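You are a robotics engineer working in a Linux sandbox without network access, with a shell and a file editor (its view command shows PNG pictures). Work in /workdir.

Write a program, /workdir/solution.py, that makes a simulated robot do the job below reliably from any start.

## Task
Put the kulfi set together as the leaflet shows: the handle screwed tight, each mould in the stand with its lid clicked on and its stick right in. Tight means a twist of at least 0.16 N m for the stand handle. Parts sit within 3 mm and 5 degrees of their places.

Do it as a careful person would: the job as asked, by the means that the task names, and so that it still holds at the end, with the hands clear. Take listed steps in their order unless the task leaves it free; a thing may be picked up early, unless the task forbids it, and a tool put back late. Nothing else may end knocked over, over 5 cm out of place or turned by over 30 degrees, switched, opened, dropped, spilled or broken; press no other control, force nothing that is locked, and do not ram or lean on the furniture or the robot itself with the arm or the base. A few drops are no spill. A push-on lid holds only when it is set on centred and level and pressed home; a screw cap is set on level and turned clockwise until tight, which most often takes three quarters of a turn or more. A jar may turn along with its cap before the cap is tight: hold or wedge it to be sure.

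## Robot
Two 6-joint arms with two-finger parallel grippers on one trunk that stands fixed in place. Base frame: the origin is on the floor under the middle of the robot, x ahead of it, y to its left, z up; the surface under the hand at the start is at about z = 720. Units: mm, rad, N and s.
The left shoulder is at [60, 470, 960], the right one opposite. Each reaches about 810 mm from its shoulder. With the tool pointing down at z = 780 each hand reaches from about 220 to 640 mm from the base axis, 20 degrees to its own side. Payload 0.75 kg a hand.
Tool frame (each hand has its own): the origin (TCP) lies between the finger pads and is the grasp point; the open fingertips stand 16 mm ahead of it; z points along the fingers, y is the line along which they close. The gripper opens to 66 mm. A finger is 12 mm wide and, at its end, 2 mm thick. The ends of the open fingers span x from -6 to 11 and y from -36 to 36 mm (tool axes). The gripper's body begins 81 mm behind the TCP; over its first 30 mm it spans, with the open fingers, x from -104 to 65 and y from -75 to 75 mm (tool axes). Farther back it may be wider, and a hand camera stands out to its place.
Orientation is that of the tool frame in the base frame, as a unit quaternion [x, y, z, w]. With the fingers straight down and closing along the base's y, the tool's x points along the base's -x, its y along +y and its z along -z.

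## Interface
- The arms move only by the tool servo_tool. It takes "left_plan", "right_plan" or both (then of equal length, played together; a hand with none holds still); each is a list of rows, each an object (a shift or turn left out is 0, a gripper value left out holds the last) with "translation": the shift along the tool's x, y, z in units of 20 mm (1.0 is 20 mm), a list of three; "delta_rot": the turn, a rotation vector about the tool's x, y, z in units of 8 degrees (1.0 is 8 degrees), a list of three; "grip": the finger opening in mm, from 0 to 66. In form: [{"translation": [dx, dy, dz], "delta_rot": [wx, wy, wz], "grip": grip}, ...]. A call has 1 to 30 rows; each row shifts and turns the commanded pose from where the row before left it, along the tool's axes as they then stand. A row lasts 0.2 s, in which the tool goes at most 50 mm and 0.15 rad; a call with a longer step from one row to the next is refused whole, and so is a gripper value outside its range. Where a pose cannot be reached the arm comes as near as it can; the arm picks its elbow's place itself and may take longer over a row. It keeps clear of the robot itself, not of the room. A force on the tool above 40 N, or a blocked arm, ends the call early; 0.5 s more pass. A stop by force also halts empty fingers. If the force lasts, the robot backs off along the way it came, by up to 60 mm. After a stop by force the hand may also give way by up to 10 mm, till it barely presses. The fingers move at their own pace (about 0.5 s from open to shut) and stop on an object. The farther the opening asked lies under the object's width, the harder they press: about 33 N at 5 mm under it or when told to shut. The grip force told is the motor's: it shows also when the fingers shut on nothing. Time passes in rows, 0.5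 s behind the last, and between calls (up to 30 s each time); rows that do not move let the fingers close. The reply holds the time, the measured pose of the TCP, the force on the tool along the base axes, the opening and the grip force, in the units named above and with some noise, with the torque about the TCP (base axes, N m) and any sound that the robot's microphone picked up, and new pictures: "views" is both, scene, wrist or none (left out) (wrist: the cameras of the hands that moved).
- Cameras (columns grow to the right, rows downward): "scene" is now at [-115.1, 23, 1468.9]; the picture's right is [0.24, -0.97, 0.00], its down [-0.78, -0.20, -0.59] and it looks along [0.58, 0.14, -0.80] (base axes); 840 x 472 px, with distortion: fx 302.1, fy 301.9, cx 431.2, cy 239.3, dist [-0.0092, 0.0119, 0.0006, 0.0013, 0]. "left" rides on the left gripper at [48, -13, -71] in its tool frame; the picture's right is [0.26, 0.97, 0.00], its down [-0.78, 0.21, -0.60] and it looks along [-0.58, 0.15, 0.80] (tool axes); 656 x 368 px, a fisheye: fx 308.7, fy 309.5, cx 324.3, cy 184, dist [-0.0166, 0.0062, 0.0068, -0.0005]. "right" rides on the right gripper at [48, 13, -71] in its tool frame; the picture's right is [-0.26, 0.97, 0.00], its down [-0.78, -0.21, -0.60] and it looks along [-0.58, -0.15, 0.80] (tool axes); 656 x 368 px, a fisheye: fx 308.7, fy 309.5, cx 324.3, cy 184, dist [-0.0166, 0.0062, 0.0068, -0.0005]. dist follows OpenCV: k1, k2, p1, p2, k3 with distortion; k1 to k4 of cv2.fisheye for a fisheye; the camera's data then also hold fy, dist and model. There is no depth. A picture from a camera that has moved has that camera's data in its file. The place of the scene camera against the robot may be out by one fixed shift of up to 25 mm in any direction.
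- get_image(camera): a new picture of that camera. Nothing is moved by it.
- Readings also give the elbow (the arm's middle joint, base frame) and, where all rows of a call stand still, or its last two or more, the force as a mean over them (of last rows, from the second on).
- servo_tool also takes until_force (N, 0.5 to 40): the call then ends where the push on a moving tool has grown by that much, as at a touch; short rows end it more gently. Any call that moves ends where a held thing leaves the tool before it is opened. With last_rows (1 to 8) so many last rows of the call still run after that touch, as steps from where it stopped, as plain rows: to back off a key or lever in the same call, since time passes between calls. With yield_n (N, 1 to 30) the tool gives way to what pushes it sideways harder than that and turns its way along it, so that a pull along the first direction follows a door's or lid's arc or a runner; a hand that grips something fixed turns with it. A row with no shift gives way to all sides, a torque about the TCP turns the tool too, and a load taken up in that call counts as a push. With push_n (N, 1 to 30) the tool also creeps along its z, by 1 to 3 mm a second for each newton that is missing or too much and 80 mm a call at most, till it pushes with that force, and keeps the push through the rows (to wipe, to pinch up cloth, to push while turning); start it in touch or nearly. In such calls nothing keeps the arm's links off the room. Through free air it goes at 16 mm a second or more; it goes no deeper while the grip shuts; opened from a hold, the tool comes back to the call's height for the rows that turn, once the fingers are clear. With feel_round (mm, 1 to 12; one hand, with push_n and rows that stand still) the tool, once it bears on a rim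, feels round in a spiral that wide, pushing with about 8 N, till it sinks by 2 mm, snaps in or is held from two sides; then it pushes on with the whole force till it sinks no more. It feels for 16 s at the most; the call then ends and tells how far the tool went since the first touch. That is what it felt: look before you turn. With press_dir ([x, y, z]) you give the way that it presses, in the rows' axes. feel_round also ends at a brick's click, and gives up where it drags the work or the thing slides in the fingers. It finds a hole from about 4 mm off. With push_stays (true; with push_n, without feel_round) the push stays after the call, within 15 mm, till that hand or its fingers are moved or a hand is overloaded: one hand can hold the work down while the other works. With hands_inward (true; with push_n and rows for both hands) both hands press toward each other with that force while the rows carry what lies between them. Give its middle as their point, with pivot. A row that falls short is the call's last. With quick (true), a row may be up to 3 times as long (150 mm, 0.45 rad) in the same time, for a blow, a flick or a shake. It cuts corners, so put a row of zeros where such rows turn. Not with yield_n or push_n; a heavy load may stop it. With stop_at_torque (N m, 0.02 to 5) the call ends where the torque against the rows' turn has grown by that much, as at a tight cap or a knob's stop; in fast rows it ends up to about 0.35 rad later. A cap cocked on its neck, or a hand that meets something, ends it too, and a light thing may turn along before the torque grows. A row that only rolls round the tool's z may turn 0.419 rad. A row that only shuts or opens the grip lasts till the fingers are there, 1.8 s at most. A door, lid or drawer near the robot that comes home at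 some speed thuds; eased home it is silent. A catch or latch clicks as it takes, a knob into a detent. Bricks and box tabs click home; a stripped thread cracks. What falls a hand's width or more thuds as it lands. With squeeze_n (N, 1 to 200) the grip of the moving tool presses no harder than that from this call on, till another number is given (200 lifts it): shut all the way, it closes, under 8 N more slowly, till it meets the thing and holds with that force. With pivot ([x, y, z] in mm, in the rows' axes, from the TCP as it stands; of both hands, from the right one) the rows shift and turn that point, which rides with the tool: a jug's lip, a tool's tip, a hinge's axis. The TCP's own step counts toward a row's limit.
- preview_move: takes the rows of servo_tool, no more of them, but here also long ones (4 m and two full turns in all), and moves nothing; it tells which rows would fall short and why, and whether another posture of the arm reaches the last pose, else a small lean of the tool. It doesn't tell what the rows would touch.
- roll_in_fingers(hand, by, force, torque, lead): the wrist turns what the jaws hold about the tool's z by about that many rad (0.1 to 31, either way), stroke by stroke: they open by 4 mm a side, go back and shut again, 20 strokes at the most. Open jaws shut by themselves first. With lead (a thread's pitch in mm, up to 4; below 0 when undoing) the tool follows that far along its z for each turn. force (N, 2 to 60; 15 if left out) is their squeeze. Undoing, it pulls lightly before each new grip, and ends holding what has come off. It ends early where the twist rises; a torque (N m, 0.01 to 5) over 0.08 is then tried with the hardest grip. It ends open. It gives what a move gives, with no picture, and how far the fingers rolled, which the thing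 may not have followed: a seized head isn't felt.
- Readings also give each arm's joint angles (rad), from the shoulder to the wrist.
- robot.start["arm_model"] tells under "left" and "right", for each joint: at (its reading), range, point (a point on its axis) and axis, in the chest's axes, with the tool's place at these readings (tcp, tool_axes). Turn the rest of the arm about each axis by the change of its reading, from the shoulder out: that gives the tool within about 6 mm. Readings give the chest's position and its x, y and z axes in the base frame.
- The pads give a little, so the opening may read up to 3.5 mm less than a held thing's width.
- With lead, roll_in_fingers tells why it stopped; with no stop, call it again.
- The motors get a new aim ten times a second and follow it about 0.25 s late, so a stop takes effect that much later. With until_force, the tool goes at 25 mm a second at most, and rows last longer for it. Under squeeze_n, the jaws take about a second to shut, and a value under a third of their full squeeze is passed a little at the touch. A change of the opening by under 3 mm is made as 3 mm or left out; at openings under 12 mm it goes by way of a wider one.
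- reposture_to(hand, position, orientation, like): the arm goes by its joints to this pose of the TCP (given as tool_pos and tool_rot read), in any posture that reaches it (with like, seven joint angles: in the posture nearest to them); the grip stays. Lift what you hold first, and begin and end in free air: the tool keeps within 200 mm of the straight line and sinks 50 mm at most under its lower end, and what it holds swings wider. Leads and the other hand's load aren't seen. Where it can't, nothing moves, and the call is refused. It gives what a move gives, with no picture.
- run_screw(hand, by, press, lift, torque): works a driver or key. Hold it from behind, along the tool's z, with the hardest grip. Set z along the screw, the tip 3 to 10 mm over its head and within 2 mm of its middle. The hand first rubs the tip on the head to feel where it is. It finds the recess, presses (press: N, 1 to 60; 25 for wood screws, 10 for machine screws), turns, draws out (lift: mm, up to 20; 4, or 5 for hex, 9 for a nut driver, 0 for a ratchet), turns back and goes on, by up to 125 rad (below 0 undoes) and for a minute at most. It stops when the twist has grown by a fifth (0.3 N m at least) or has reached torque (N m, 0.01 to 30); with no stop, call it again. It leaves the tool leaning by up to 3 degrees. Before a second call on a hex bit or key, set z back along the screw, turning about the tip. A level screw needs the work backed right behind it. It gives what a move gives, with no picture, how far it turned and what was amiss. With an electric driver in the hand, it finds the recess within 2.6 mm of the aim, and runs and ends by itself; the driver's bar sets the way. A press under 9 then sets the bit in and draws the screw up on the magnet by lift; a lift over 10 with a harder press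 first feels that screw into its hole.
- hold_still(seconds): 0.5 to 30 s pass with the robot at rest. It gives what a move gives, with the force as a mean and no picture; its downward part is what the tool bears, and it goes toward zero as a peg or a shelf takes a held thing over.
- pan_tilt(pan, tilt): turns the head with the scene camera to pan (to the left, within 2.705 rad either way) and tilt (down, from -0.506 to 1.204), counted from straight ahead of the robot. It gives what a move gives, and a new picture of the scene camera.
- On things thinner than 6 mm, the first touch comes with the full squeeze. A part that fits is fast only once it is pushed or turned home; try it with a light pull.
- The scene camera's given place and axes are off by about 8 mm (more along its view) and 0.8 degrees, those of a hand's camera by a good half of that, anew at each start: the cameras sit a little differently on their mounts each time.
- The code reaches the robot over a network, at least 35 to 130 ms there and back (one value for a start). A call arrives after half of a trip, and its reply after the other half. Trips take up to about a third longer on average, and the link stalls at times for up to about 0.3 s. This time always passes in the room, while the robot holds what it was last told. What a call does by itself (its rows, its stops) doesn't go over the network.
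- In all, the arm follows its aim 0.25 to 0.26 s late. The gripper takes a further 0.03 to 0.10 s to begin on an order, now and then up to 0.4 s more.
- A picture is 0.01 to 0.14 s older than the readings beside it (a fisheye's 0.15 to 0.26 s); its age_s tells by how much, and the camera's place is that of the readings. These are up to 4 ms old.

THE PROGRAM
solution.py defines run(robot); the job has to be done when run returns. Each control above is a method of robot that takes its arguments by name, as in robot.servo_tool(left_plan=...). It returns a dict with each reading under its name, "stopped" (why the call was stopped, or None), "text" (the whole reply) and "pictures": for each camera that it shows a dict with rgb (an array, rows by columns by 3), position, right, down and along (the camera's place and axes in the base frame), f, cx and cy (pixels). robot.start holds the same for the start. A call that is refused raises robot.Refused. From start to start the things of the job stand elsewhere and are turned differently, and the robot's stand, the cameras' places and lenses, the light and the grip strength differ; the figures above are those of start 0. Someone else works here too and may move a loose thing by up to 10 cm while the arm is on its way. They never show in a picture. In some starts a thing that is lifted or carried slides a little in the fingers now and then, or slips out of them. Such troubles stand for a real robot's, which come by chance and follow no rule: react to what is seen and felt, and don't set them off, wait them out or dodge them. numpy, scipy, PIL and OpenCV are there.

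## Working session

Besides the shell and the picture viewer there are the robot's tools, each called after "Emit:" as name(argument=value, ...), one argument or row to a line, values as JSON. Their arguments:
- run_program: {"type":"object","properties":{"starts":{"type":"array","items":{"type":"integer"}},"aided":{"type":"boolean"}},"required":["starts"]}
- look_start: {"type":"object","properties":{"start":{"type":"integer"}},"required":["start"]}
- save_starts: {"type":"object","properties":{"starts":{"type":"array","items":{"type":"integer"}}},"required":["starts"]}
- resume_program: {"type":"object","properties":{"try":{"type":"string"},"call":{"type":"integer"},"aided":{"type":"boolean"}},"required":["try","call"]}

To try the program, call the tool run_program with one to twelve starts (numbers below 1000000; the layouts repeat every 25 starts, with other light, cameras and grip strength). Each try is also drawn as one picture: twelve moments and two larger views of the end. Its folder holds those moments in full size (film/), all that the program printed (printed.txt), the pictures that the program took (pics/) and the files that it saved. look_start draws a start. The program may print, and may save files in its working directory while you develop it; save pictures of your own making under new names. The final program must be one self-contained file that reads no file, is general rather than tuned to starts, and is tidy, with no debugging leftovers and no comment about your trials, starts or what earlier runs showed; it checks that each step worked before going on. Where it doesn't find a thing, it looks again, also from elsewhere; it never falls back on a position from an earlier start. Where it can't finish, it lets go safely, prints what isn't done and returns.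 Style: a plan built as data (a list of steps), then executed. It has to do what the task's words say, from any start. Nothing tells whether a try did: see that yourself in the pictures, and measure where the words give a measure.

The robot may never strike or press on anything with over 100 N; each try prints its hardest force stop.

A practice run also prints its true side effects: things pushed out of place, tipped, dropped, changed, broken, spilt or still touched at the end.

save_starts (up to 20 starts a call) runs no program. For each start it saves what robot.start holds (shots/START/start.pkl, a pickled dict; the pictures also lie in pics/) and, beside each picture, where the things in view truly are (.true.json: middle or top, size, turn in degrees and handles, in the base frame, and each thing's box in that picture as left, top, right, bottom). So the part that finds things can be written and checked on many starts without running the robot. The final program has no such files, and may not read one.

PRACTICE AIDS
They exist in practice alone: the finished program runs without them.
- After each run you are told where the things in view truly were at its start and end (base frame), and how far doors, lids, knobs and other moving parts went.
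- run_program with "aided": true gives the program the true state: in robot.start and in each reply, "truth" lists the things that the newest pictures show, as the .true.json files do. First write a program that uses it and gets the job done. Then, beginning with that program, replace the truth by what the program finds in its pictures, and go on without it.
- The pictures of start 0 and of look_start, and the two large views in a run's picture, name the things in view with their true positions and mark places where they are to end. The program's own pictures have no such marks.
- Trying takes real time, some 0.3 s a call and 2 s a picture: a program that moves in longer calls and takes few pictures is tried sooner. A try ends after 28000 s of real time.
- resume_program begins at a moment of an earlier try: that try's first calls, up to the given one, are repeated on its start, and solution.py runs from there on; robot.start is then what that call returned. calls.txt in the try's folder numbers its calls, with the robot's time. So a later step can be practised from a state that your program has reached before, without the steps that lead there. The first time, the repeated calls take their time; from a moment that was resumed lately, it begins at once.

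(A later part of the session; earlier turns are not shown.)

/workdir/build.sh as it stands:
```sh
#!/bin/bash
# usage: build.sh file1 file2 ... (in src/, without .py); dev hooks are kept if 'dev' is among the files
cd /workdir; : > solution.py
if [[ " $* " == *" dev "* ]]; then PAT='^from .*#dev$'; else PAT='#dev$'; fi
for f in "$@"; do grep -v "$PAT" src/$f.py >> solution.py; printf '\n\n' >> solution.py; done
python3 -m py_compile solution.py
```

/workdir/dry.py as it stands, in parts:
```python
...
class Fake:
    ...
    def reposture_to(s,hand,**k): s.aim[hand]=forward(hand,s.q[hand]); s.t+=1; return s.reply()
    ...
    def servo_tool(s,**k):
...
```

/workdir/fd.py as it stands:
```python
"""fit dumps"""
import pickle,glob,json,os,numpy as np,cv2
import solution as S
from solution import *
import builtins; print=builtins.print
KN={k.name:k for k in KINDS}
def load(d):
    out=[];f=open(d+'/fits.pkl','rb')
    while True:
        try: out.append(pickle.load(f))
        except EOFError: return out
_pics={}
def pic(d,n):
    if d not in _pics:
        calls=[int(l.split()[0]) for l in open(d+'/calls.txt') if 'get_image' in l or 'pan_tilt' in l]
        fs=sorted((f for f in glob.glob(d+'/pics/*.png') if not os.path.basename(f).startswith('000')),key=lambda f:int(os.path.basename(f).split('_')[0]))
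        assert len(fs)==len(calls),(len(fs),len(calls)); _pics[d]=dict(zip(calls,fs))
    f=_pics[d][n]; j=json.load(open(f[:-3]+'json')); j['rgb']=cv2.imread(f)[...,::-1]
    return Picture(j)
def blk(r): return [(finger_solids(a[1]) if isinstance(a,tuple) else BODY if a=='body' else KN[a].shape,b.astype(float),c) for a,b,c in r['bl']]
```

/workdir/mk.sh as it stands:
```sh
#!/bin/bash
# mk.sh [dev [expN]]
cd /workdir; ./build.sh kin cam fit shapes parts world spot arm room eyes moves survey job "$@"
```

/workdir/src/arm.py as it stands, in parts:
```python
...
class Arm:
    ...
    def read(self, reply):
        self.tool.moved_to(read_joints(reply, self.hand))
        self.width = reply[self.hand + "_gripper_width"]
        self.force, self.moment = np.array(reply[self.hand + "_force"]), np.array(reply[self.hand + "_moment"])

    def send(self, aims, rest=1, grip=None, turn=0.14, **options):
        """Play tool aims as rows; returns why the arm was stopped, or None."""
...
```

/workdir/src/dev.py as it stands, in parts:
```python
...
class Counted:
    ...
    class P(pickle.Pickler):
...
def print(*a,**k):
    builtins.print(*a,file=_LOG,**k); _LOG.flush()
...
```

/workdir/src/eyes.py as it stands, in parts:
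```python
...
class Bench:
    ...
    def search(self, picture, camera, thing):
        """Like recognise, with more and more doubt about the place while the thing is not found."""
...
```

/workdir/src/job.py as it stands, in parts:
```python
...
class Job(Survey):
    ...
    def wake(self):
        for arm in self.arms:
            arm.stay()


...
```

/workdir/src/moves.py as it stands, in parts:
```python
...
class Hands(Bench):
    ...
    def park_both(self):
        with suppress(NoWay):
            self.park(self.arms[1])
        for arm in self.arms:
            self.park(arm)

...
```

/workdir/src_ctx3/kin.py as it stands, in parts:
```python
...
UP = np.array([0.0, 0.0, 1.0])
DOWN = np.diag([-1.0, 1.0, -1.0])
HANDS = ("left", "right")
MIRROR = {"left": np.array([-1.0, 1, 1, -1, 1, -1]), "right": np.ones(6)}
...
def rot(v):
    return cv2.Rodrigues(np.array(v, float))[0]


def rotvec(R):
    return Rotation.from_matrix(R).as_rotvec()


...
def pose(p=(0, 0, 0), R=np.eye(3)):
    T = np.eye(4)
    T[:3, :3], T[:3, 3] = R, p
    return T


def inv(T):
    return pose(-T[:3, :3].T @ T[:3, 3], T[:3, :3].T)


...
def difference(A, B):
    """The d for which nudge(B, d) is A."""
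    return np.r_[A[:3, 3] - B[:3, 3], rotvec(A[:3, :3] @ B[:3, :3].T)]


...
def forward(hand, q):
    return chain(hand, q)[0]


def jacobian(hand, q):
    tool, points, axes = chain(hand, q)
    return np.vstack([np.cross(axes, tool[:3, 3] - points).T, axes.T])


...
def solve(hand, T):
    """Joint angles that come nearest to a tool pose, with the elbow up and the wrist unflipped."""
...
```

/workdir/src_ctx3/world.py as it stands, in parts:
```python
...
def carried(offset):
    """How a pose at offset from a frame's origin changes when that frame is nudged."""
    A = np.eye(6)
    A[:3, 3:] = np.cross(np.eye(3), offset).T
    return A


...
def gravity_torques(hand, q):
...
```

```bash
cd /workdir && cat > t31.py <<'E'
from fd import *
np.set_printoptions(precision=1,suppress=True,linewidth=200,formatter={'float':lambda x:'%5.1f'%x})
L=pickle.load(open('runs/010_start0/log.pkl','rb'))
h='right'
for a,b in zip(L,L[1:]):
    if b['tag'] in ('shift','slowshift','pitch','side','zero'): print('%-9s'%b['tag'],'da',(b['aim'][h]-a['aim'][h])*1e3,'dq',(b['q'][h]-a['q'][h])*1e3,'lag',(b['aim'][h]-b['q'][h])*1e3, 'dp',difference(forward(h,b['q'][h]),forward(h,a['q'][h]))*[1,1,1,1e3,1e3,1e3])
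E
python3 t31.py | cut -c1-10,48-200
```

```text
shift     .4] dq [ -0.5   4.3  -4.6  -1.5  -2.0   0.2] lag [ -2.7   9.5  -8.6 -14.2  -0.2  13.6] dp [  1.3   1.1  -0.2   1.1  -2.1   0.7]
shift     .4] dq [ -0.0   1.0  -0.0  -0.6  -2.2   1.7] lag [ -2.7  11.3  -9.1 -14.6  -0.2  13.3] dp [  0.2   0.3  -0.3   1.5  -0.6  -0.4]
shift     .4] dq [  0.2   3.0  -0.2  -1.6  -2.5   1.2] lag [ -2.9  11.2  -9.4 -13.9   0.3  13.5] dp [  0.3   0.4  -1.1  -0.4  -0.4   0.8]
shift     .4] dq [  0.3   2.0   0.2  -0.2  -2.2   1.8] lag [ -3.2  12.1 -10.1 -14.7   0.3  13.1] dp [  0.0   0.4  -0.9   0.8   0.5  -0.4]
shift     .4] dq [  0.0   1.7  -0.1  -1.1  -1.5   0.3] lag [ -3.2  13.2 -10.5 -14.7  -0.2  14.3] dp [  0.2   0.2  -0.6  -0.5  -0.4   0.8]
shift     .4] dq [ -1.5   6.7  -0.5  -1.7  -3.5   1.9] lag [ -1.7   9.3 -10.6 -14.0   1.2  13.8] dp [  0.9   0.0  -2.7  -2.1   1.4  -1.1]
shift     .4] dq [ -0.4   1.2   0.1  -0.3  -0.3   0.8] lag [ -1.3  11.0 -11.2 -14.7  -0.6  14.4] dp [  0.1  -0.1  -0.5  -0.4   0.5  -0.9]
shift     .4] dq [  0.2   1.6   0.4  -2.4  -3.6   2.0] lag [ -1.5  12.3 -12.2 -13.4   0.9  13.7] dp [  0.3   0.4  -0.6   0.9  -1.7   0.7]
shift     .4] dq [ -0.1   3.4  -0.5  -1.0  -1.1   0.3] lag [ -1.4  11.8 -12.3 -13.3  -0.0  14.8] dp [  0.3   0.1  -1.3  -1.7   0.6   0.4]
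shift     .4] dq [  0.5   2.1   0.3  -1.9  -3.8   3.6] lag [ -1.8  12.6 -13.3 -12.4   1.7  12.6] dp [  0.2   0.6  -0.8   1.8  -1.0  -0.5]
shift     .4] dq [ -0.3   5.5  -3.9   0.4  -0.1   0.0] lag [ -1.6  10.0 -10.0 -13.8  -0.2  13.9] dp [  0.7   0.8  -1.3  -0.9   1.2  -0.4]
shift     .4] dq [ -0.0   1.4   0.7  -1.9  -3.1   1.2] lag [ -1.6  11.5 -11.4 -12.9   0.8  14.2] dp [  0.3   0.2  -0.7   0.3  -1.2   1.0]
shift     .4] dq [ -0.1   3.1  -0.8  -0.4  -2.1   1.8] lag [ -1.4  11.2 -11.2 -13.5   0.9  13.8] dp [  0.3   0.4  -1.1   0.5   0.5  -0.7]
shift     .4] dq [  0.5   3.3  -0.0  -2.0  -1.7   2.2] lag [ -2.0  10.8 -11.8 -12.6   0.6  13.1] dp [  0.1   0.3  -1.4  -1.2   0.2   0.1]
shift     .4] dq [  0.2   3.3  -2.1   0.2  -2.2  -0.3] lag [ -2.2  10.4 -10.4 -13.8   0.7  14.8] dp [  0.4   0.9  -0.7   0.8  -0.1   1.2]
shift     .4] dq [  0.0   2.8  -0.7  -1.9  -1.2   2.4] lag [ -2.2  10.5 -10.3 -12.9  -0.0  13.8] dp [  0.4   0.2  -0.9  -0.6  -0.3  -0.8]
shift     .4] dq [ -0.9   2.1   0.5  -0.9  -3.4   0.9] lag [ -1.3  11.4 -11.5 -13.0   1.4  14.3] dp [  0.5   0.1  -0.9   0.8  -0.4   0.0]
shift     .4] dq [  0.5   3.2   0.1  -0.3  -2.1   1.9] lag [ -1.8  11.1 -12.3 -13.7   1.5  13.8] dp [ -0.1   0.4  -1.4  -0.1   1.2  -0.2]
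shift     .4] dq [  0.4   4.7  -2.2  -1.4  -1.6   2.1] lag [ -2.2   9.4 -10.9 -13.3   1.2  13.1] dp [  0.5   0.7  -1.3  -0.5   0.1  -0.2]
shift     .4] dq [ -0.1   5.0  -2.8  -0.3  -1.4  -0.2] lag [ -2.0   7.3  -8.8 -14.0   0.6  14.8] dp [  0.6   0.7  -1.4  -0.9   0.6   0.7]
slowshift .8] dq [ -0.3   3.8  -3.6  -1.7  -3.8   2.2] lag [ -1.8   9.3  -6.8 -14.4   0.5  15.3] dp [  1.1   1.2  -0.3   3.1  -2.4  -0.0]
slowshift .8] dq [ -0.0   7.0  -3.4  -1.9  -0.5   3.2] lag [ -1.7   8.2  -5.0 -14.6  -2.9  15.0] dp [  0.7   0.6  -2.1  -2.0   1.1  -1.8]
slowshift .8] dq [  0.0   6.6  -5.0  -0.6  -0.6   1.7] lag [ -1.8   7.6  -1.6 -16.0  -6.1  16.1] dp [  0.9   1.1  -1.4  -0.2   0.5  -0.9]
slowshift .8] dq [ -0.2   6.7  -2.4  -0.9  -4.2   2.0] lag [ -1.6   6.9  -0.9 -17.2  -5.7  17.0] dp [  0.7   1.0  -2.2   0.5   0.5   0.1]
slowshift .8] dq [  0.3   7.0  -5.6  -1.9  -3.0   1.0] lag [ -1.8   5.8   3.0 -17.3  -6.5  18.8] dp [  1.2   1.6  -1.2   0.8  -1.6   1.4]
slowshift .8] dq [  0.6   6.2  -0.8  -1.8  -2.0   4.1] lag [ -2.4   5.6   1.9 -17.6  -8.2  17.5] dp [  0.1   0.4  -2.6  -1.7   1.8  -1.4]
slowshift .8] dq [ -0.2   7.0  -6.0  -1.8  -1.7   1.9] lag [ -2.2   4.6   6.1 -17.9 -10.2  18.4] dp [  1.4   1.3  -1.2   0.5  -1.1  -0.4]
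slowshift .8] dq [ -0.4   8.5  -5.0  -0.4  -2.8   1.0] lag [ -1.8   2.1   9.2 -19.5 -11.0  20.2] dp [  1.1   1.2  -2.3  -0.1   0.9   0.0]
pitch     .3] dq [  0.1   1.2  -0.7  -0.1  -0.3   0.1] lag [ -1.9   2.9   7.6 -18.5  -9.0  18.9] dp [  0.1   0.2  -0.3  -0.1   0.1   0.2]
pitch     .3] dq [ -0.1   0.0  -0.1  -0.0  -0.1  -0.0] lag [ -1.8   4.7   5.3 -17.4  -7.2  17.6] dp [  0.1  -0.0   0.0   0.0  -0.1  -0.0]
pitch     .3] dq [  0.8   1.6  -1.4  -0.7   0.4   0.3] lag [ -2.6   5.0   4.4 -15.7  -6.0  16.0] dp [  0.0   0.4  -0.3  -0.8  -0.1   0.8]
pitch     .3] dq [ -0.2   7.2 -12.6  -0.1  11.2  -0.3] lag [ -2.3  -0.2  14.7 -14.7 -15.5  15.0] dp [  1.7   0.7   0.1  -5.2   1.0  -4.3]
pitch     .3] dq [  0.2   0.1   0.1  -1.6  -2.9  -0.0] lag [ -2.5   1.6  12.3 -12.1 -10.9  13.7] dp [  0.3   0.5   0.2   1.4  -2.2   2.1]
pitch     .3] dq [ -0.2   0.0   0.1  -0.1  -2.0   0.1] lag [ -2.3   3.5   9.8 -11.0  -7.1  12.3] dp [  0.2   0.2   0.0   1.5  -0.8   0.5]
pitch     .3] dq [  0.2   2.2  -0.1  -0.5  -1.9  -0.2] lag [ -2.4   3.2   7.6  -9.6  -3.5  11.2] dp [  0.1   0.3  -0.9  -0.4   0.2   1.3]
pitch     .3] dq [ -0.3   4.3  -4.6   0.1  10.2   1.8] lag [ -2.1   0.8   9.9  -8.7 -12.0   8.1] dp [  0.2  -1.0  -1.1  -7.3   4.1  -5.9]
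pitch     .3] dq [  0.2   0.6  -0.4  -0.0   0.2   0.4] lag [ -2.4   2.1   7.9  -7.7 -10.5   6.3] dp [ -0.0   0.1  -0.2  -0.2   0.3  -0.2]
pitch     .3] dq [  0.1   1.2  -1.5  -1.8  -0.0   1.9] lag [ -2.4   2.8   7.1  -4.9  -8.7   3.2] dp [  0.4   0.3   0.0   0.1  -1.3  -0.7]
pitch     .3] dq [ -0.0   6.7  -8.5   0.1   7.3   0.0] lag [ -2.4  -2.0  13.2  -4.1 -14.3   1.9] dp [  1.0   0.5  -0.9  -4.6   1.9  -3.0]
pitch     .3] dq [  0.3   0.1  -0.6   0.0   1.4   0.0] lag [ -2.7  -0.2  11.4  -3.2 -13.9   0.6] dp [ -0.1  -0.0   0.1  -0.8   0.3  -0.3]
pitch     .3] dq [ -0.1   0.0  -0.1  -0.0  -0.1  -0.0] lag [ -2.6   1.7   9.1  -2.3 -12.1  -0.7] dp [  0.1  -0.0   0.0   0.0  -0.1  -0.0]
pitch     .3] dq [ -0.1   3.8  -2.1   0.0  -0.5   0.2] lag [ -2.5  -0.1   8.8  -1.4  -9.9  -2.1] dp [  0.3   0.4  -1.2  -0.8   0.9  -0.1]
pitch     .3] dq [  0.0   0.0   0.0   0.0   0.0   0.0] lag [ -2.5   1.8   6.4  -0.4  -8.1  -3.4] dp [  0.0   0.0   0.0   0.0   0.0   0.0]
pitch     .3] dq [  0.0   0.7  -1.6   0.1  -0.1  -0.1] lag [ -2.5   3.1   5.6   0.4  -6.3  -4.6] dp [  0.3   0.4   0.2   0.8  -0.6   0.1]
pitch     .3] dq [ -0.2   5.0  -6.9  12.1   2.5 -14.1] lag [ -2.3   0.0  10.1 -10.8  -7.0   8.3] dp [ -0.3   1.6  -0.9  -0.3   7.0   5.7]
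pitch     .3] dq [  0.4   2.3  -2.9  -0.6   5.7  -0.1] lag [ -2.7  -0.3  10.6  -9.2 -11.0   7.1] dp [  0.1  -0.3  -0.4  -4.6   1.5  -1.4]
pitch     .3] dq [ -0.2   2.8  -3.4   0.1   1.2  -0.1] lag [ -2.5  -1.2  11.7  -8.4 -10.4   5.9] dp [  0.6   0.5  -0.3  -0.4   0.1  -0.6]
pitch     .3] dq [ -0.2   0.7  -0.3   0.1  -0.1  -0.0] lag [ -2.3   0.0   9.5  -7.6  -8.5   4.7] dp [  0.1  -0.0  -0.3  -0.2   0.3  -0.2]
pitch     .3] dq [  0.0   0.0   0.0   0.0   0.0   0.0] lag [ -2.3   2.0   7.1  -6.7  -6.7   3.5] dp [  0.0   0.0   0.0   0.0   0.0   0.0]
pitch     .3] dq [  0.3   3.2  -5.8   0.0   9.0   0.4] lag [ -2.7   0.7  10.6  -5.8 -14.0   1.8] dp [  0.3  -0.2  -0.1  -5.2   2.1  -3.5]
pitch     .2] dq [ -0.2   1.4  -2.7   0.1   0.8  -0.1] lag [ -2.5   1.3  10.8  -5.0 -13.0   0.7] dp [  0.5   0.4   0.2   0.4  -0.4  -0.4]
pitch     .2] dq [  0.5   3.3  -2.2   0.2  -0.3   0.1] lag [ -2.9  -0.0  10.6  -4.4 -11.0  -0.7] dp [  0.1   0.6  -0.9  -0.4   0.8   0.3]
side      .7] dq [  0.2   0.2   0.1  -0.1  -8.9  -0.1] lag [ -1.6  -8.2  38.7 -11.4 -28.6  14.9] dp [  0.6   1.6   0.2   7.0  -3.7   3.6]
side      .7] dq [ -0.1  -0.1   0.0  -0.8   0.1   0.1] lag [  0.0  -8.1  38.7 -11.0 -28.0  16.6] dp [  0.1  -0.1   0.1  -0.4  -0.6   0.2]
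side      .7] dq [  0.0   0.0   0.0   0.0   0.0   0.0] lag [  1.6  -8.1  38.7 -11.5 -27.4  18.3] dp [  0.0   0.0   0.0   0.0   0.0   0.0]
side      .7] dq [  0.9   0.0  -0.0  -0.3   0.0   1.8] lag [  2.2  -8.1  38.7 -11.6 -26.9  18.2] dp [ -0.3   0.3   0.0   0.6  -0.1  -0.6]
side      .7] dq [  0.0   0.0   0.0   0.0   0.0   0.0] lag [  3.8  -8.1  38.7 -12.1 -26.3  20.0] dp [  0.0   0.0   0.0   0.0   0.0   0.0]
side      .7] dq [  3.6   0.9  -0.7  -1.7   1.5   3.4] lag [  1.8  -8.9  39.3 -10.8 -27.2  18.3] dp [ -1.1   1.1  -0.2  -0.9  -0.3   0.8]
side      .7] dq [  0.2   0.0  -0.0  -0.1   0.2  -0.0] lag [  3.1  -9.0  39.3 -11.1 -26.8  20.1] dp [ -0.1   0.0  -0.0  -0.3   0.0   0.2]
side      .7] dq [  0.0   0.0   0.0   0.0   0.0   0.0] lag [  4.7  -8.9  39.2 -11.6 -26.2  21.8] dp [  0.0   0.0   0.0   0.0   0.0   0.0]
side      .7] dq [  2.7  -0.9   0.7  -1.4   0.2   3.1] lag [  3.6  -8.0  38.5 -10.6 -25.7  20.4] dp [ -0.9   0.8   0.3   0.6  -1.0   0.4]
side      .7] dq [  1.4   0.0   0.0  -0.3   0.3   1.8] lag [  3.8  -8.0  38.5 -10.7 -25.4  20.3] dp [ -0.5   0.4  -0.0   0.3   0.0  -0.2]
side      .7] dq [  1.3  -0.0  -0.1  -1.8  -0.3   4.1] lag [  4.1  -8.0  38.5  -9.3 -24.5  17.9] dp [ -0.2   0.4   0.1   1.1  -1.3  -1.5]
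side      .7] dq [  1.9   0.8  -0.2  -0.5   0.2   0.9] lag [  3.7  -8.7  38.7  -9.3 -24.1  18.7] dp [ -0.6   0.7  -0.3  -0.5   0.2   1.3]
side      .7] dq [  1.4  -0.6   0.3   0.1   0.1   0.2] lag [  3.9  -8.1  38.3  -9.9 -23.6  20.2] dp [ -0.6   0.5   0.2   0.3  -0.1   1.1]
side      .7] dq [  0.9  -0.1  -0.1  -0.7   0.8   1.9] lag [  4.5  -8.0  38.3  -9.6 -23.7  20.1] dp [ -0.3   0.2   0.1  -0.1  -0.2  -0.7]
side      .7] dq [  1.3  -0.1   0.0  -0.2   0.2   1.9] lag [  4.7  -7.8  38.2  -9.8 -23.3  19.9] dp [ -0.5   0.4   0.0   0.6   0.0  -0.4]
side      .7] dq [  1.6   0.0   0.2  -0.0   0.1   1.9] lag [  4.7  -7.8  37.9 -10.3 -22.8  19.7] dp [ -0.6   0.5  -0.1   0.5   0.3  -0.2]
side      .7] dq [  2.3  -1.0   0.9  -0.3   1.1   1.2] lag [  4.0  -6.7  36.9 -10.4 -23.3  20.2] dp [ -1.0   0.4   0.2  -0.5   0.2   0.9]
side      .7] dq [  2.0   1.0  -0.4  -1.6   0.2   2.2] lag [  3.6  -7.7  37.1  -9.2 -22.8  19.6] dp [ -0.5   0.6  -0.3  -0.6  -0.6   0.7]
side      .7] dq [  1.7  -0.1   0.4  -0.2   0.3   3.6] lag [  3.4  -7.5  36.7  -9.3 -22.5  17.8] dp [ -0.7   0.5  -0.1   0.9   0.3  -1.5]
side      .7] dq [  1.4   0.1  -0.3   0.0   1.5   1.0] lag [  3.6  -7.5  36.9  -9.8 -23.4  18.4] dp [ -0.6   0.3  -0.0  -0.6   0.5  -0.1]
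zero      .0] dq [  0.4  -0.2  -0.1   0.1   0.1   0.0] lag [  3.2  -7.4  37.0  -9.9 -23.5  18.4] dp [ -0.1   0.2   0.1   0.3  -0.1   0.3]
zero      .0] dq [  0.0   0.0   0.0   0.0   0.0   0.0] lag [  3.2  -7.4  37.0  -9.9 -23.5  18.4] dp [  0.0   0.0   0.0   0.0   0.0   0.0]
zero      .0] dq [  0.0   0.0   0.0   0.0   0.0   0.0] lag [  3.2  -7.4  37.0  -9.9 -23.5  18.4] dp [  0.0   0.0   0.0   0.0   0.0   0.0]
zero      .0] dq [  0.0   0.0   0.0   0.0   0.0   0.0] lag [  3.2  -7.4  37.0  -9.9 -23.5  18.4] dp [  0.0   0.0   0.0   0.0   0.0   0.0]
zero      .0] dq [  0.0   0.0   0.0   0.0   0.0   0.0] lag [  3.2  -7.4  37.0  -9.9 -23.5  18.4] dp [  0.0   0.0   0.0   0.0   0.0   0.0]
zero      .0] dq [  0.0   0.0   0.0   0.0   0.0   0.0] lag [  3.2  -7.4  37.0  -9.9 -23.5  18.4] dp [  0.0   0.0   0.0   0.0   0.0   0.0]
```

```bash
cd /workdir && cat t22.py; cat > t32.py <<'E'
import glob,re,numpy as np,sys
np.set_printoptions(precision=1,suppress=True,linewidth=200)
R={}
for d in sorted(glob.glob('runs/%s_*'%sys.argv[1])):
    cur=[]
    for l in open(d+'/log.txt'):
        if l.startswith('CHOOSE'): kind=l.split()[1]
        m=re.match(r'\s+lower (\S+) \[(.*?)\]',l)
        if m: cur.append([float(m[1])]+[float(x) for x in m[2].split()])
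        if cur and l.startswith(('FITTED','TROUBLE')):
            R.setdefault(kind,[]).append((np.hypot(*cur[0][1:3]),l.startswith('FITTED') or cur[-1][3]<-10,d[-2:],np.array(cur))); cur=[]
for k in ('stick','lid','handle'):
    print(k,' '.join('%.1f%s'%(e,'' if ok else 'X('+d+')') for e,ok,d,c in sorted(R[k],key=lambda x:x[0])))
print(np.array([c[2:,1:3].mean(0) for e,ok,d,c in R['stick'] if ok]).T)
E
python3 t32.py 024
```

```text
import glob,re,sys,numpy as np
rows=[]
for f in sorted(glob.glob('runs/%s_*/log.txt'%sys.argv[1])):
    kind=None;L=open(f).read().split('\n')
    for i,l in enumerate(L):
        if l.startswith('CHOOSE'): kind=l.split()[1]
        if l.startswith('    lower -1.5'):
            v=np.array(re.search(r'\[(.*?)\]',l).group(1).split(),float)
            bad=any('does not go in' in x for x in L[i:i+4])
            rows.append((kind,np.hypot(*v[:2]),v[2],bad))
for k in('handle','mould','lid','stick'):
    R=[r for r in rows if r[0]==k]
    print(k,len(R),'err pct',np.percentile([r[1] for r in R],[25,50,75,90,100]).round(1),'bad',[(round(r[1],1),r[2]) for r in R if r[3]],'max ok',sorted(round(r[1],1) for r in R if not r[3])[-5:])
stick 0.1 0.1 0.1 0.1 0.2 0.3 0.4 0.4 0.4 0.4 0.4 0.4 0.4 0.5 0.5 0.5 0.5 0.5 0.5 0.5 0.6 0.6 0.6 0.7 0.7 0.7 0.7 0.8 0.8 0.8X(33) 0.8 0.8X(43) 0.9 0.9 1.0 1.0 1.1 1.1 1.2X(43) 1.3 1.4 1.4X(43) 1.5 1.6 1.7 1.8 2.0 2.0X(60) 2.1 2.2X(40) 2.2 4.5X(60)
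lid 0.1 0.1 0.1 0.3 0.3 0.3 0.3 0.3 0.4 0.4 0.4 0.4 0.4 0.5 0.5 0.6 0.6 0.6 0.6 0.7 0.7 0.7 0.7 0.7 0.8 0.9 1.0 1.0 1.1 1.1 1.1 1.1 1.2 1.2 1.2 1.3 1.3 1.3 1.3 1.6 1.8X(36) 1.9 1.9 2.2 2.4
handle 0.5 0.5 0.5 0.5 0.6 0.7 0.7 0.8 0.9 1.1 1.4 2.3
[[ 0.1  1.  -0.6  0.2  0.9  0.  -0.5  0.7 -0.6  0.9  0.  -0.1 -0.1 -0.1 -0.1  0.8  0.7  0.  -0.5  0.8  0.1 -0.   0.8 -1.2 -0.4 -0.   0.3 -1.1 -0.  -1.   0.4 -0.1 -0.  -0.1 -0.1 -0.6 -0.1 -0.1  0.2
   0.1  0.  -0.2 -0.8 -0.3 -0.9]
 [ 0.   0.9 -0.4  1.1 -0.2 -0.7 -1.3 -0.1 -0.7  1.8  0.1  0.4 -0.1 -0.1 -0.4  0.8 -0.1  0.1  0.3 -0.5  0.3  0.5  1.1  0.2  0.2 -0.1 -0.4  0.2 -0.1 -1.5 -0.5  0.4 -0.   0.2 -0.7  0.  -0.2 -0.5 -0.5
   0.1 -0.1 -0.6 -0.4 -0.1 -0. ]]
```

```bash
cd /workdir && cat > src/exp11.py <<'E'
def run(robot):
    robot=Counted(robot); J=Job(robot); J.wake(); log=[]
    def rep(A,q):
        A.aim=forward(A.hand,q)
        J.read(robot.reposture_to(hand=A.hand,position=A.aim[:3,3].tolist(),orientation=Rotation.from_matrix(A.aim[:3,:3]).as_quat().tolist(),like=np.insert(q*MIRROR[A.hand],2,0.0).tolist()))
    J.park_both()
    A=J.arms[1]
    for tag,q0,S in (('a',[0.2,0.0,1.3,-0.3,1.0,0.3],[9,9,-11,14,15,-16]),('b',[0.7,0.3,1.0,0.5,1.5,-0.3],[-10,-9,12,-15,-14,17]),('c',[0.3,0.1,1.2,0.0,1.3,0.],[6,5,-7,0,0,0])):
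        q0=np.array(q0); S=np.array(S)*1e-3
        for how in ('servo','rep'):
            rep(A,q0)
            for i in range(45 if how=='servo' else 20):
                q=q0+S*(i+1)
                T=forward('right',q)
                if tag=='c': T=pose(T[:3,3],forward('right',q0)[:3,:3])
                if how=='servo': A.send([T],rest=2)
                else: rep(A,solve('right',T)); q1=A.tool.q.copy(); J.read(robot.hold_still(seconds=0.5))
                log.append(dict(tag=tag,how=how,T=A.aim.copy(),q=A.tool.q.copy(),q1=q1 if how=='rep' else None,t=robot.t))
    pickle.dump(log,open('log.pkl','wb'))
E
./mk.sh dev exp11
```

```text
(no output)
```

Emit:
run_program(
  starts=[0],
  aided=true,
)

```text
start 0: the program ran to its end; ended at 292 s after 266 calls; force stops 0; side effects: none; picture: runs/025_start0/film.png
truly, at the start (base frame, mm): kulfi stand middle [466.0, 189.0, 754.0], turned -113.0 degrees; kulfi mould middle [270.0, 291.0, 765.0], turned 1.0 degrees; kulfi stick middle [603.0, 35.0, 785.0], turned -121.0 degrees; kulfi mould middle [276.0, 373.0, 765.0], turned 137.0 degrees; kulfi stick middle [578.0, -8.0, 785.0], turned -121.0 degrees; kulfi mould middle [392.0, 331.0, 765.0], turned -141.0 degrees; kulfi stick middle [552.0, -51.0, 785.0], turned -121.0 degrees; kulfi mould middle [349.0, 504.0, 765.0], turned 122.0 degrees; kulfi stick middle [525.0, -92.0, 785.0], turned -121.0 degrees; mould lid middle [269.0, 37.0, 731.0], turned -55.0 degrees; mould lid middle [286.0, -73.0, 731.0], turned -88.0 degrees; mould lid middle [400.0, 4.0, 731.0], turned -97.0 degrees; mould lid middle [412.0, -134.0, 731.0], turned -80.0 degrees; stand handle middle [540.0, 377.0, 785.0], turned -69.0 degrees; stick block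 middle [565.0, -28.0, 740.0], turned -121.0 degrees
truly, at the end (base frame, mm): kulfi stand middle [466.0, 189.0, 754.0], turned -113.0 degrees; kulfi mould middle [270.0, 291.0, 765.0], turned 1.0 degrees; kulfi stick middle [603.0, 35.0, 785.0], turned -121.0 degrees; kulfi mould middle [276.0, 373.0, 765.0], turned 137.0 degrees; kulfi stick middle [578.0, -8.0, 785.0], turned -121.0 degrees; kulfi mould middle [392.0, 331.0, 765.0], turned -141.0 degrees; kulfi stick middle [552.0, -51.0, 785.0], turned -121.0 degrees; kulfi mould middle [349.0, 504.0, 765.0], turned 122.0 degrees; kulfi stick middle [525.0, -92.0, 785.0], turned -121.0 degrees; mould lid middle [269.0, 37.0, 731.0], turned -55.0 degrees; mould lid middle [286.0, -73.0, 731.0], turned -88.0 degrees; mould lid middle [400.0, 4.0, 731.0], turned -97.0 degrees; mould lid middle [412.0, -134.0, 731.0], turned -80.0 degrees; stand handle middle [540.0, 377.0, 785.0], turned -69.0 degrees
```

```bash
cd /workdir && cat > t33.py <<'E'
from fd import *
np.set_printoptions(precision=1,suppress=True,linewidth=200,formatter={'float':lambda x:'%5.1f'%x})
L=pickle.load(open('runs/025_start0/log.pkl','rb'))
h='right'
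for tag in 'abc':
  for how in('servo','rep'):
    R=[r for r in L if r['tag']==tag and r['how']==how][4:]
    lag=np.array([solve(h,r['T'])-r['q'] for r in R]); x=np.linspace(-1,1,len(R)); A=np.c_[x*0+1,x]
    tr=A@np.linalg.lstsq(A,lag,rcond=None)[0]; e=tr-lag
    E=np.array([jacobian(h,r['q'])@v for r,v in zip(R,e)])*[1,1,1,1e3,1e3,1e3]
    print(tag,how,'mean',lag.mean(0)*1e3,'sd',e.std(0)*1e3,'cart sd',E.std(0),'dt',R[-1]['t']-R[-2]['t'], '' if how=='servo' else np.mean([r['q']-r['q1'] for r in R],0)*1e3)
    if tag=='a' and how=='servo': print(E.T[:,:30])
E
python3 t33.py
```

```text
a servo mean [  5.2  -6.1 -20.1   3.3  -0.9  -4.0] sd [  1.4   2.1   3.4   2.5   3.7   2.6] cart sd [  0.4   0.4   0.5   2.3   2.4   2.5] dt 1.2000000000000028 
[[  0.1   0.0  -0.4  -0.7   0.2   0.3   0.1   0.1   0.5  -0.2  -0.9   0.1   0.0   0.2   0.2   0.6   0.4  -0.0   0.8   0.6   0.0  -0.3   0.3  -0.4  -0.3  -0.8  -0.2   0.0  -0.9   0.1]
 [  1.0  -0.4  -0.0  -0.2   0.3  -0.3  -0.4  -0.2   0.1  -0.3   0.7   0.5  -0.3   0.1   0.1  -0.2  -0.2  -0.2  -0.6  -0.2  -0.1   0.7  -0.1  -0.2  -0.2   0.5  -0.1  -0.0   0.5  -0.7]
 [ -0.2   1.2  -0.1   0.4  -0.1   0.0  -0.1   0.1  -1.1  -0.0  -0.2   0.2  -0.6  -0.5   0.1   0.4   0.5   0.3  -0.5  -0.2  -0.4  -0.4   0.1  -0.2   0.3   0.7   0.3  -0.5  -0.4   0.3]
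 [  2.4   4.0   1.6   0.5  -2.2  -3.0   0.7  -3.3  -0.1  -2.2  -1.3   1.6   0.3   3.2  -1.9   0.0  -1.3   1.7   0.9   3.6   1.5  -1.8  -0.9  -2.0  -1.5  -5.5   2.6  -0.8  -3.8  -2.5]
 [  2.0  -6.0  -1.1  -0.3   2.7  -4.0   0.7   2.6   5.3  -1.7   1.0  -1.6   2.7   0.3  -6.1  -0.8   2.7  -1.2   1.3  -0.9   3.6   1.6  -2.7   1.2  -2.7   1.7   1.4  -0.9  -2.4  -0.1]
 [  1.8  -2.3  -1.7   1.8  -1.7   2.1  -2.2   3.2  -2.3   0.6   2.1   3.7  -0.3  -0.4  -1.2  -2.6  -2.4  -1.8   3.1   0.6  -2.6   1.4  -1.4   0.9  -2.7   6.2  -0.1  -0.2   0.1  -0.1]]
a rep mean [  5.5  -6.1 -19.7   0.7  -2.2  -3.8] sd [  1.1   1.6   2.6   2.1   3.1   2.4] cart sd [  0.3   0.3   0.3   2.3   2.1   1.9] dt 1.7999999999999972 [  0.2   0.7  -1.2   1.1   1.7  -1.2]
b servo mean [ -4.8 -26.6  -1.7  -1.2  -6.4   6.5] sd [  1.5   1.8   3.1   3.3   2.9   3.2] cart sd [  0.3   0.5   0.4   2.2   2.0   2.3] dt 1.200000000000017 
b rep mean [ -4.8 -29.4  -0.4   1.7  -6.4   4.2] sd [  1.2   1.4   2.7   2.8   2.9   3.2] cart sd [  0.5   0.6   0.2   2.0   1.9   3.3] dt 1.9000000000000057 [ -0.3  -0.6   0.8  -1.4  -0.9   1.4]
c servo mean [  6.2  -7.7 -17.7  -3.4  -3.8   5.4] sd [  0.7   1.8   3.2   0.7   1.8   0.9] cart sd [  0.4   0.3   0.4   0.6   0.6   0.6] dt 1.1999999999999886 
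c rep mean [  6.0  -5.5 -21.3  -1.8  -0.0   5.3] sd [  0.8   0.8   1.4   0.6   0.8   0.7] cart sd [  0.3   0.3   0.3   0.5   0.6   0.6] dt 1.8000000000000114 [  0.3   0.6  -0.5  -0.5   0.2   0.6]
```

```bash
cd /workdir && cat > t34.py <<'E'
from fd import *
np.set_printoptions(precision=3,suppress=True,linewidth=200)
L=pickle.load(open('runs/025_start0/log.pkl','rb'))
h='right'; G=[]
for tag in 'abc':
  for how in('servo','rep'):
    R=[r for r in L if r['tag']==tag and r['how']==how][3:]
    lag=np.array([solve(h,r['T'])-r['q'] for r in R]); x=np.linspace(-1,1,len(R)); A=np.c_[x*0+1,x]
    tr=A@np.linalg.lstsq(A,lag,rcond=None)[0]
    G.append((tag,how,[r['T'] for r in R],[forward(h,r['q']+t) for r,t in zip(R,tr)]))
def scan(name,f,ps,tags='abc',hows=('servo','rep')):
    for k in range(len(f(np.eye(4)@pose(R=rot([1,2,.5]))))):
        tot=0;N=0
        for tag,how,I,M in G:
            if tag not in tags or how not in hows: continue
            c=np.array([f(T)[k] for T in I]); e=np.array([f(T)[k] for T in M])-c; e=(e-e.mean())/e.std()
            tot=tot+np.abs(np.exp(2j*np.pi*np.outer(1/ps,c))@e)**2/len(e); N+=1
        i=np.argsort(-tot)[:1]; print(name,k,'best pitch %.5f power %.1f'%(ps[i[0]],tot[i[0]]/N),end=' | ')
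    print()
ps=1/np.linspace(1/3,1/0.45,4000)
for hows in(('servo',),('rep',)): scan('pos',lambda T:T[:3,3],ps,hows=hows)
ps=1/np.linspace(1/0.03,1/0.002,8000)
def quat(T):
    q=Rotation.from_matrix(T[:3,:3]).as_quat(); return q*np.sign(q[1])
scan('quat',quat,ps,'ab'); scan('rv',lambda T:rotvec(T[:3,:3]),ps,'ab')
for k in range(3): scan('col%d'%k,lambda T:T[:3,k],ps,'ab')
for s in('xyz','XYZ','zyz','yxz','xzy'): scan(s,lambda T:Rotation.from_matrix(T[:3,:3]@DOWN).as_euler(s),ps,'ab')
scan('q',lambda T:solve(h,T),ps,'ab')
E
python3 t34.py
```

```text
pos 0 best pitch 0.78217 power 3.5 | pos 1 best pitch 0.93401 power 4.5 | pos 2 best pitch 1.39219 power 3.3 | 
pos 0 best pitch 0.69489 power 2.9 | pos 1 best pitch 1.04668 power 3.1 | pos 2 best pitch 0.60912 power 2.1 | 
quat 0 best pitch 0.00242 power 3.2 | quat 1 best pitch 0.00492 power 2.4 | quat 2 best pitch 0.00722 power 2.3 | quat 3 best pitch 0.00223 power 2.9 | 
rv 0 best pitch 0.00497 power 3.0 | rv 1 best pitch 0.01066 power 2.4 | rv 2 best pitch 0.00562 power 3.0 | 
col0 0 best pitch 0.00322 power 3.0 | col0 1 best pitch 0.00247 power 3.1 | col0 2 best pitch 0.01254 power 2.7 | 
col1 0 best pitch 0.00520 power 3.3 | col1 1 best pitch 0.01111 power 2.7 | col1 2 best pitch 0.00536 power 3.2 | 
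col2 0 best pitch 0.00235 power 3.0 | col2 1 best pitch 0.00274 power 3.0 | col2 2 best pitch 0.00242 power 2.7 | 
xyz 0 best pitch 0.00235 power 2.4 | xyz 1 best pitch 0.00223 power 2.9 | xyz 2 best pitch 0.00393 power 2.9 | 
XYZ 0 best pitch 0.02827 power 3.2 | XYZ 1 best pitch 0.01301 power 3.0 | XYZ 2 best pitch 0.00446 power 3.2 | 
zyz 0 best pitch 0.00324 power 2.4 | zyz 1 best pitch 0.00417 power 3.1 | zyz 2 best pitch 0.00292 power 3.6 | 
yxz 0 best pitch 0.00571 power 3.3 | yxz 1 best pitch 0.00553 power 3.6 | yxz 2 best pitch 0.00522 power 4.6 | 
xzy 0 best pitch 0.00900 power 4.1 | xzy 1 best pitch 0.00212 power 3.4 | xzy 2 best pitch 0.00285 power 2.5 | 
q 0 best pitch 0.00769 power 2.4 | q 1 best pitch 0.00223 power 2.8 | q 2 best pitch 0.00396 power 3.4 | q 3 best pitch 0.02150 power 2.3 | q 4 best pitch 0.00232 power 3.4 | q 5 best pitch 0.00238 power 2.9 | 
```

```bash
cd /workdir && cat >> t33.py <<'E'
print()
for tag in 'abc':
    X=[np.array([solve(h,r['T'])-r['q'] for r in L if r['tag']==tag and r['how']==how][3:20]) for how in('servo','rep')]
    print(tag,np.array([np.corrcoef(X[0][:,j],X[1][:,j])[0,1] for j in range(6)]))
    if tag=='a':
        for j in range(6): print(X[0][:,j]*1e3,'\n',X[1][:,j]*1e3,'\n',sep='')
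Q=np.array([r['q'] for r in L])
for j in range(6):
    ps=1/np.linspace(1/0.004,1/0.0008,30000); p=np.abs(np.exp(2j*np.pi*np.outer(1/ps,Q[:,j])).mean(1)); print(j,'%.5f %.2f'%(ps[p.argmax()],p.max()))
E
python3 t33.py | tail -29
```

```text
c rep mean [  6.0  -5.5 -21.3  -1.8  -0.0   5.3] sd [  0.8   0.8   1.4   0.6   0.8   0.7] cart sd [  0.3   0.3   0.3   0.5   0.6   0.6] dt 1.8000000000000114 [  0.3   0.6  -0.5  -0.5   0.2   0.6]

a [  0.6  -0.0  -0.1   0.5   0.1   0.4]
[  4.0   4.5   6.5   4.9   6.2   3.5   5.3   5.9   5.8   5.3   4.9   3.1   5.5   6.3   6.4   3.3   5.4]
[  5.5   6.3   5.8   6.1   5.8   4.9   4.6   7.7   4.6   4.5   5.4   4.3   5.8   7.7   5.9   3.2   5.9]

[ -8.6  -7.8  -3.0  -3.8  -3.5  -9.5  -4.6  -6.7  -8.4 -10.7  -4.4  -4.5  -5.6  -7.0  -6.0  -3.1  -8.0]
[ -5.5  -6.2  -8.2  -3.7  -5.5  -5.0  -7.0  -3.4  -6.7  -8.5  -7.2  -7.2  -6.1  -8.2  -4.6  -6.1  -3.9]

[-15.4 -16.7 -21.8 -23.1 -21.6 -14.1 -23.0 -18.7 -14.8 -15.2 -22.5 -22.2 -20.3 -19.6 -22.0 -25.6 -16.1]
[-19.7 -19.9 -15.8 -23.0 -19.6 -20.1 -17.6 -24.7 -17.6 -17.2 -19.5 -17.1 -19.1 -17.5 -23.0 -19.0 -24.0]

[ -1.0  -2.6   0.2   1.6  -1.2   4.3   3.6   1.7   0.8   1.6   4.0   2.7  -1.1   0.7  -0.8   7.8   4.2]
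[ -0.3  -2.9  -1.3   1.8  -0.7   0.7   0.6  -1.3   1.1   2.1   2.0   4.4   1.1  -4.1   3.1   3.9   0.5]

[ -6.0  -4.7   3.3   0.1  -1.7  -7.7   3.4  -3.0  -7.2  -7.1   0.4  -2.2   0.8  -3.2   1.4   6.3  -2.4]
[ -2.6  -2.0  -6.0   2.0  -3.8  -4.2  -4.8   2.8  -2.7  -5.7  -0.0  -7.1  -0.7  -4.6   1.8  -2.9   3.4]

[ -3.3  -3.0  -7.1  -6.9  -1.0  -6.0  -1.4  -5.6   1.5  -6.0  -3.1  -3.5  -0.4  -3.3  -4.1  -6.3  -6.2]
[ -4.8  -0.4  -4.1  -9.2  -3.1  -1.1  -0.0  -7.3  -4.1  -4.1  -6.1  -3.2  -3.1  -2.2  -3.8  -6.2  -3.3]

b [ -0.4  -0.5   0.1  -0.2   0.3   0.4]
c [  0.1  -0.3  -0.4   0.2  -0.2   0.0]
0 0.00175 0.29
1 0.00222 0.20
2 0.00174 0.29
3 0.00175 0.42
4 0.00175 0.43
5 0.00175 0.58
```

```bash
cd /workdir && cat > src/exp12.py <<'E'
def run(robot):
    robot=Counted(robot); J=Job(robot); J.wake(); J.park_both()
    A=J.arms[1]
    def rows(w,n,t=(0,0,0)): J.read(robot.servo_tool(right_plan=[dict(translation=[x/20 for x in t],delta_rot=(np.array(w)/np.radians(8)).tolist())]*n+[dict(translation=[0,0,0])]*(30-n if n>20 else 2)))
    for ax in (2,1):
      for w in (0.00004,0.00014,0.0004,0.0007,0.0013,0.0023):
        e=np.eye(3)[ax]; rows(-0.06*e,1); rows(0.03*e,1); T=forward('right',A.tool.q)
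        for k in range(3): rows(w*e,28)
        builtins.print(ax,w,rotvec((inv(T)@forward('right',A.tool.q))[:3,:3])/84*1e3)
E
./mk.sh dev exp12
```

```text
(no output)
```

Emit:
run_program(
  starts=[0],
  aided=true,
)

```text
start 0: the program ran to its end; ended at 277 s after 65 calls; force stops 0; side effects: none; picture: runs/026_start0/film.png
truly, at the start (base frame, mm): kulfi stand middle [466.0, 189.0, 754.0], turned -113.0 degrees; kulfi mould middle [270.0, 291.0, 765.0], turned 1.0 degrees; kulfi stick middle [603.0, 35.0, 785.0], turned -121.0 degrees; kulfi mould middle [276.0, 373.0, 765.0], turned 137.0 degrees; kulfi stick middle [578.0, -8.0, 785.0], turned -121.0 degrees; kulfi mould middle [392.0, 331.0, 765.0], turned -141.0 degrees; kulfi stick middle [552.0, -51.0, 785.0], turned -121.0 degrees; kulfi mould middle [349.0, 504.0, 765.0], turned 122.0 degrees; kulfi stick middle [525.0, -92.0, 785.0], turned -121.0 degrees; mould lid middle [269.0, 37.0, 731.0], turned -55.0 degrees; mould lid middle [286.0, -73.0, 731.0], turned -88.0 degrees; mould lid middle [400.0, 4.0, 731.0], turned -97.0 degrees; mould lid middle [412.0, -134.0, 731.0], turned -80.0 degrees; stand handle middle [540.0, 377.0, 785.0], turned -69.0 degrees; stick block middle [565.0, -28.0, 740.0], turned -121.0 degrees
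truly, at the end (base frame, mm): kulfi stand middle [466.0, 189.0, 754.0], turned -113.0 degrees; kulfi mould middle [270.0, 291.0, 765.0], turned 1.0 degrees; kulfi stick middle [603.0, 35.0, 785.0], turned -121.0 degrees; kulfi mould middle [276.0, 373.0, 765.0], turned 137.0 degrees; kulfi stick middle [578.0, -8.0, 785.0], turned -121.0 degrees; kulfi mould middle [392.0, 331.0, 765.0], turned -141.0 degrees; kulfi stick middle [552.0, -51.0, 785.0], turned -121.0 degrees; kulfi mould middle [349.0, 504.0, 765.0], turned 122.0 degrees; kulfi stick middle [525.0, -92.0, 785.0], turned -121.0 degrees; mould lid middle [269.0, 37.0, 731.0], turned -55.0 degrees; mould lid middle [286.0, -73.0, 731.0], turned -88.0 degrees; mould lid middle [400.0, 4.0, 731.0], turned -97.0 degrees; mould lid middle [412.0, -134.0, 731.0], turned -80.0 degrees; stand handle middle [540.0, 377.0, 785.0], turned -69.0 degrees
2 4e-05 [ 0. -0.  0.]
2 0.00014 [-0.04 -0.02  0.04]
2 0.0004 [0.04 0.01 0.45]
2 0.0007 [-0.   -0.03  0.65]
2 0.0013 [-0.03  0.01  1.04]
2 0.0023 [ 0.   -0.02  2.26]
1 4e-05 [0.   0.01 0.  ]
1 0.00014 [0.01 0.14 0.01]
1 0.0004 [0.05 0.39 0.03]
1 0.0007 [0.05 0.69 0.08]
1 0.0013 [0.01 1.22 0.01]
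1 0.0023 [-0.01  2.29 -0.01]
```

```bash
cd /workdir
cat > t35.py <<'E'
from fd import *
from scipy.optimize import minimize
M=pickle.load(open('v/moves024.pkl','rb'))
np.set_printoptions(precision=2,suppress=True,linewidth=200)
SEQ=[]
for d,m in M.items():
    for h in HANDS:
        seq=[]
        for r in m:
            if r['hand']!=h or not r['aims']: continue
            aims=[r['a0']]+r['aims'] if len(r['aims'])<3 else r['aims']
            da=aims[-1]-aims[-2]; dq=r['q']-r['q0']
            way=np.sign(dq)*(np.abs(dq)>0.0012)*(np.sign(da)==np.sign(dq)) if r['by']=='creep' else np.sign(da)*(np.abs(da)>0.002)*(np.sign(da)==np.sign(dq))
            seq.append(dict(r,way=way,g=gravity_torques(h,r['q']),J=(carried(-100*UP)@jacobian(h,r['q']))[:3]))
        SEQ.append(seq)
NOM=[]
for j in range(6):
    R=[r for s in SEQ for r in s if r['free'] and r['way'][j]]
    A=np.array([[r['g'][j],r['way'][j],r['way'][j]*abs(r['g'][j]),r['way'][j]*(r['by']=='track'),1] for r in R]); b=np.array([(r['a']-r['q'])[j]*1e3 for r in R]); w=np.ones(len(b))
    for _ in range(8):
        x=np.linalg.solve((A.T*w)@A+np.diag([1e-2]*4+[1e4]),(A.T*w)@b); w=1/(1+((b-A@x)/8)**2)
    print(j,x,(b-A@x).std()); NOM.append(x)
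NOM=np.array(NOM).T*1e-3
def run(p,show=False):
    s_off,s_f,s_loc,s_n,s_dr,s_tr=np.exp(p); U=np.array([1,1.6,2.2,1.6,1.8,1.8])*1e-3; E=[]
    for seq in SEQ:
        x=np.zeros((6,3)); P=np.array([np.diag([s_off*u,s_f*u,s_loc*u])**2 for u in U])
        for r in seq:
            sag=NOM[0]*r['g']; f=NOM[1]+NOM[2]*abs(r['g']); tr=r['by']!='creep'
            if tr:
                x[:,2]=0; P[:,2,:]=0; P[:,:,2]=0; P[:,2,2]=(s_loc*U)**2; P[:,0,0]+=(s_dr*U)**2*min(1,np.linalg.norm(r['q']-r['q0']))
            if not r['free']: continue
            b=sag+x[:,0]+x[:,2]; F=f+x[:,1]
            if not tr:
                lead=r['a']-r['q0']-b; pred=r['q0']+lead-np.clip(lead,-F,F); E.append(r['J']@(r['q']-pred))
            lag=r['a']-r['q']-b; way=np.where(r['way']!=0,r['way'],np.sign(lag)*(abs(lag)>F))
            H=np.c_[abs(way),way,abs(way)]; PH=np.einsum('jab,jb->ja',P,H); S_=(H*PH).sum(1)+((s_tr if tr else s_n)*U)**2
            x+=PH*((lag-way*F)/S_)[:,None]; P-=PH[:,:,None]*PH[:,None,:]/S_[:,None,None]
    E=np.array(E); lat=np.hypot(E[:,0],E[:,1])
    if show: print(np.exp(p),len(E),'lat',np.percentile(lat,[50,80,95,99]),'z',np.percentile(abs(E[:,2]),[50,80,95,99]))
    return lat.mean()+0.5*abs(E[:,2]).mean()
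p=np.log([2,0.7,1.3,0.9,0.5,1.2]); run(p,1)
r=minimize(run,p,method='Nelder-Mead',options=dict(maxfev=150,initial_simplex=np.vstack([p,p+0.6*np.eye(6)]))); run(r.x,1)
E
python3 t35.py; python3 - <<'E'
import glob,re,numpy as np
E=[]
for f in glob.glob('/workdir/runs/024_*/log.txt'):
    L=open(f).read().split('\n')
    for a,b in zip(L,L[1:]):
        if a.startswith('    miss') and b.startswith('    miss'): E.append(np.array(re.search(r'\[(.*?)\]',b)[1].split(),float))
E=np.array(E); print('old',len(E),np.percentile(np.hypot(E[:,0],E[:,1]),[50,80,95,99]),np.percentile(abs(E[:,2]),[50,80,95,99]))
E
```

```text
0 [ 0.    5.46  0.   -0.34  0.04] 5.268084094923846
1 [-2.76  3.77  1.07  0.79  0.  ] 7.125525337589519
2 [-1.84  3.79  1.38 -1.28 -0.  ] 11.118178622498371
3 [-22.05   1.49  -1.04   0.91   0.04] 6.431298435378218
4 [-18.03   1.82   1.43  -0.21  -0.06] 7.816880333767543
5 [ 0.    5.14 -0.    0.4  -0.06] 6.839419489065835
[2.  0.7 1.3 0.9 0.5 1.2] 917 lat [1.01 1.81 4.21 6.75] z [ 0.6   1.49  4.72 10.95]
[3.37 0.23 2.12 0.78 0.46 1.82] 917 lat [0.95 1.72 3.69 6.91] z [ 0.58  1.43  4.92 11.01]
old 699 [0.9        1.56204994 2.68365399 4.07550571] [ 0.7  1.9 10.  10. ]
```

```bash
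cd /workdir && grep -h -B3 -A3 "miss.* -\?\(1[0-9]\|[7-9]\)\.[0-9 ]\]" runs/024_start4[02]/log.txt | cut -c1-150 | head -70
```

```text
(no output)
```

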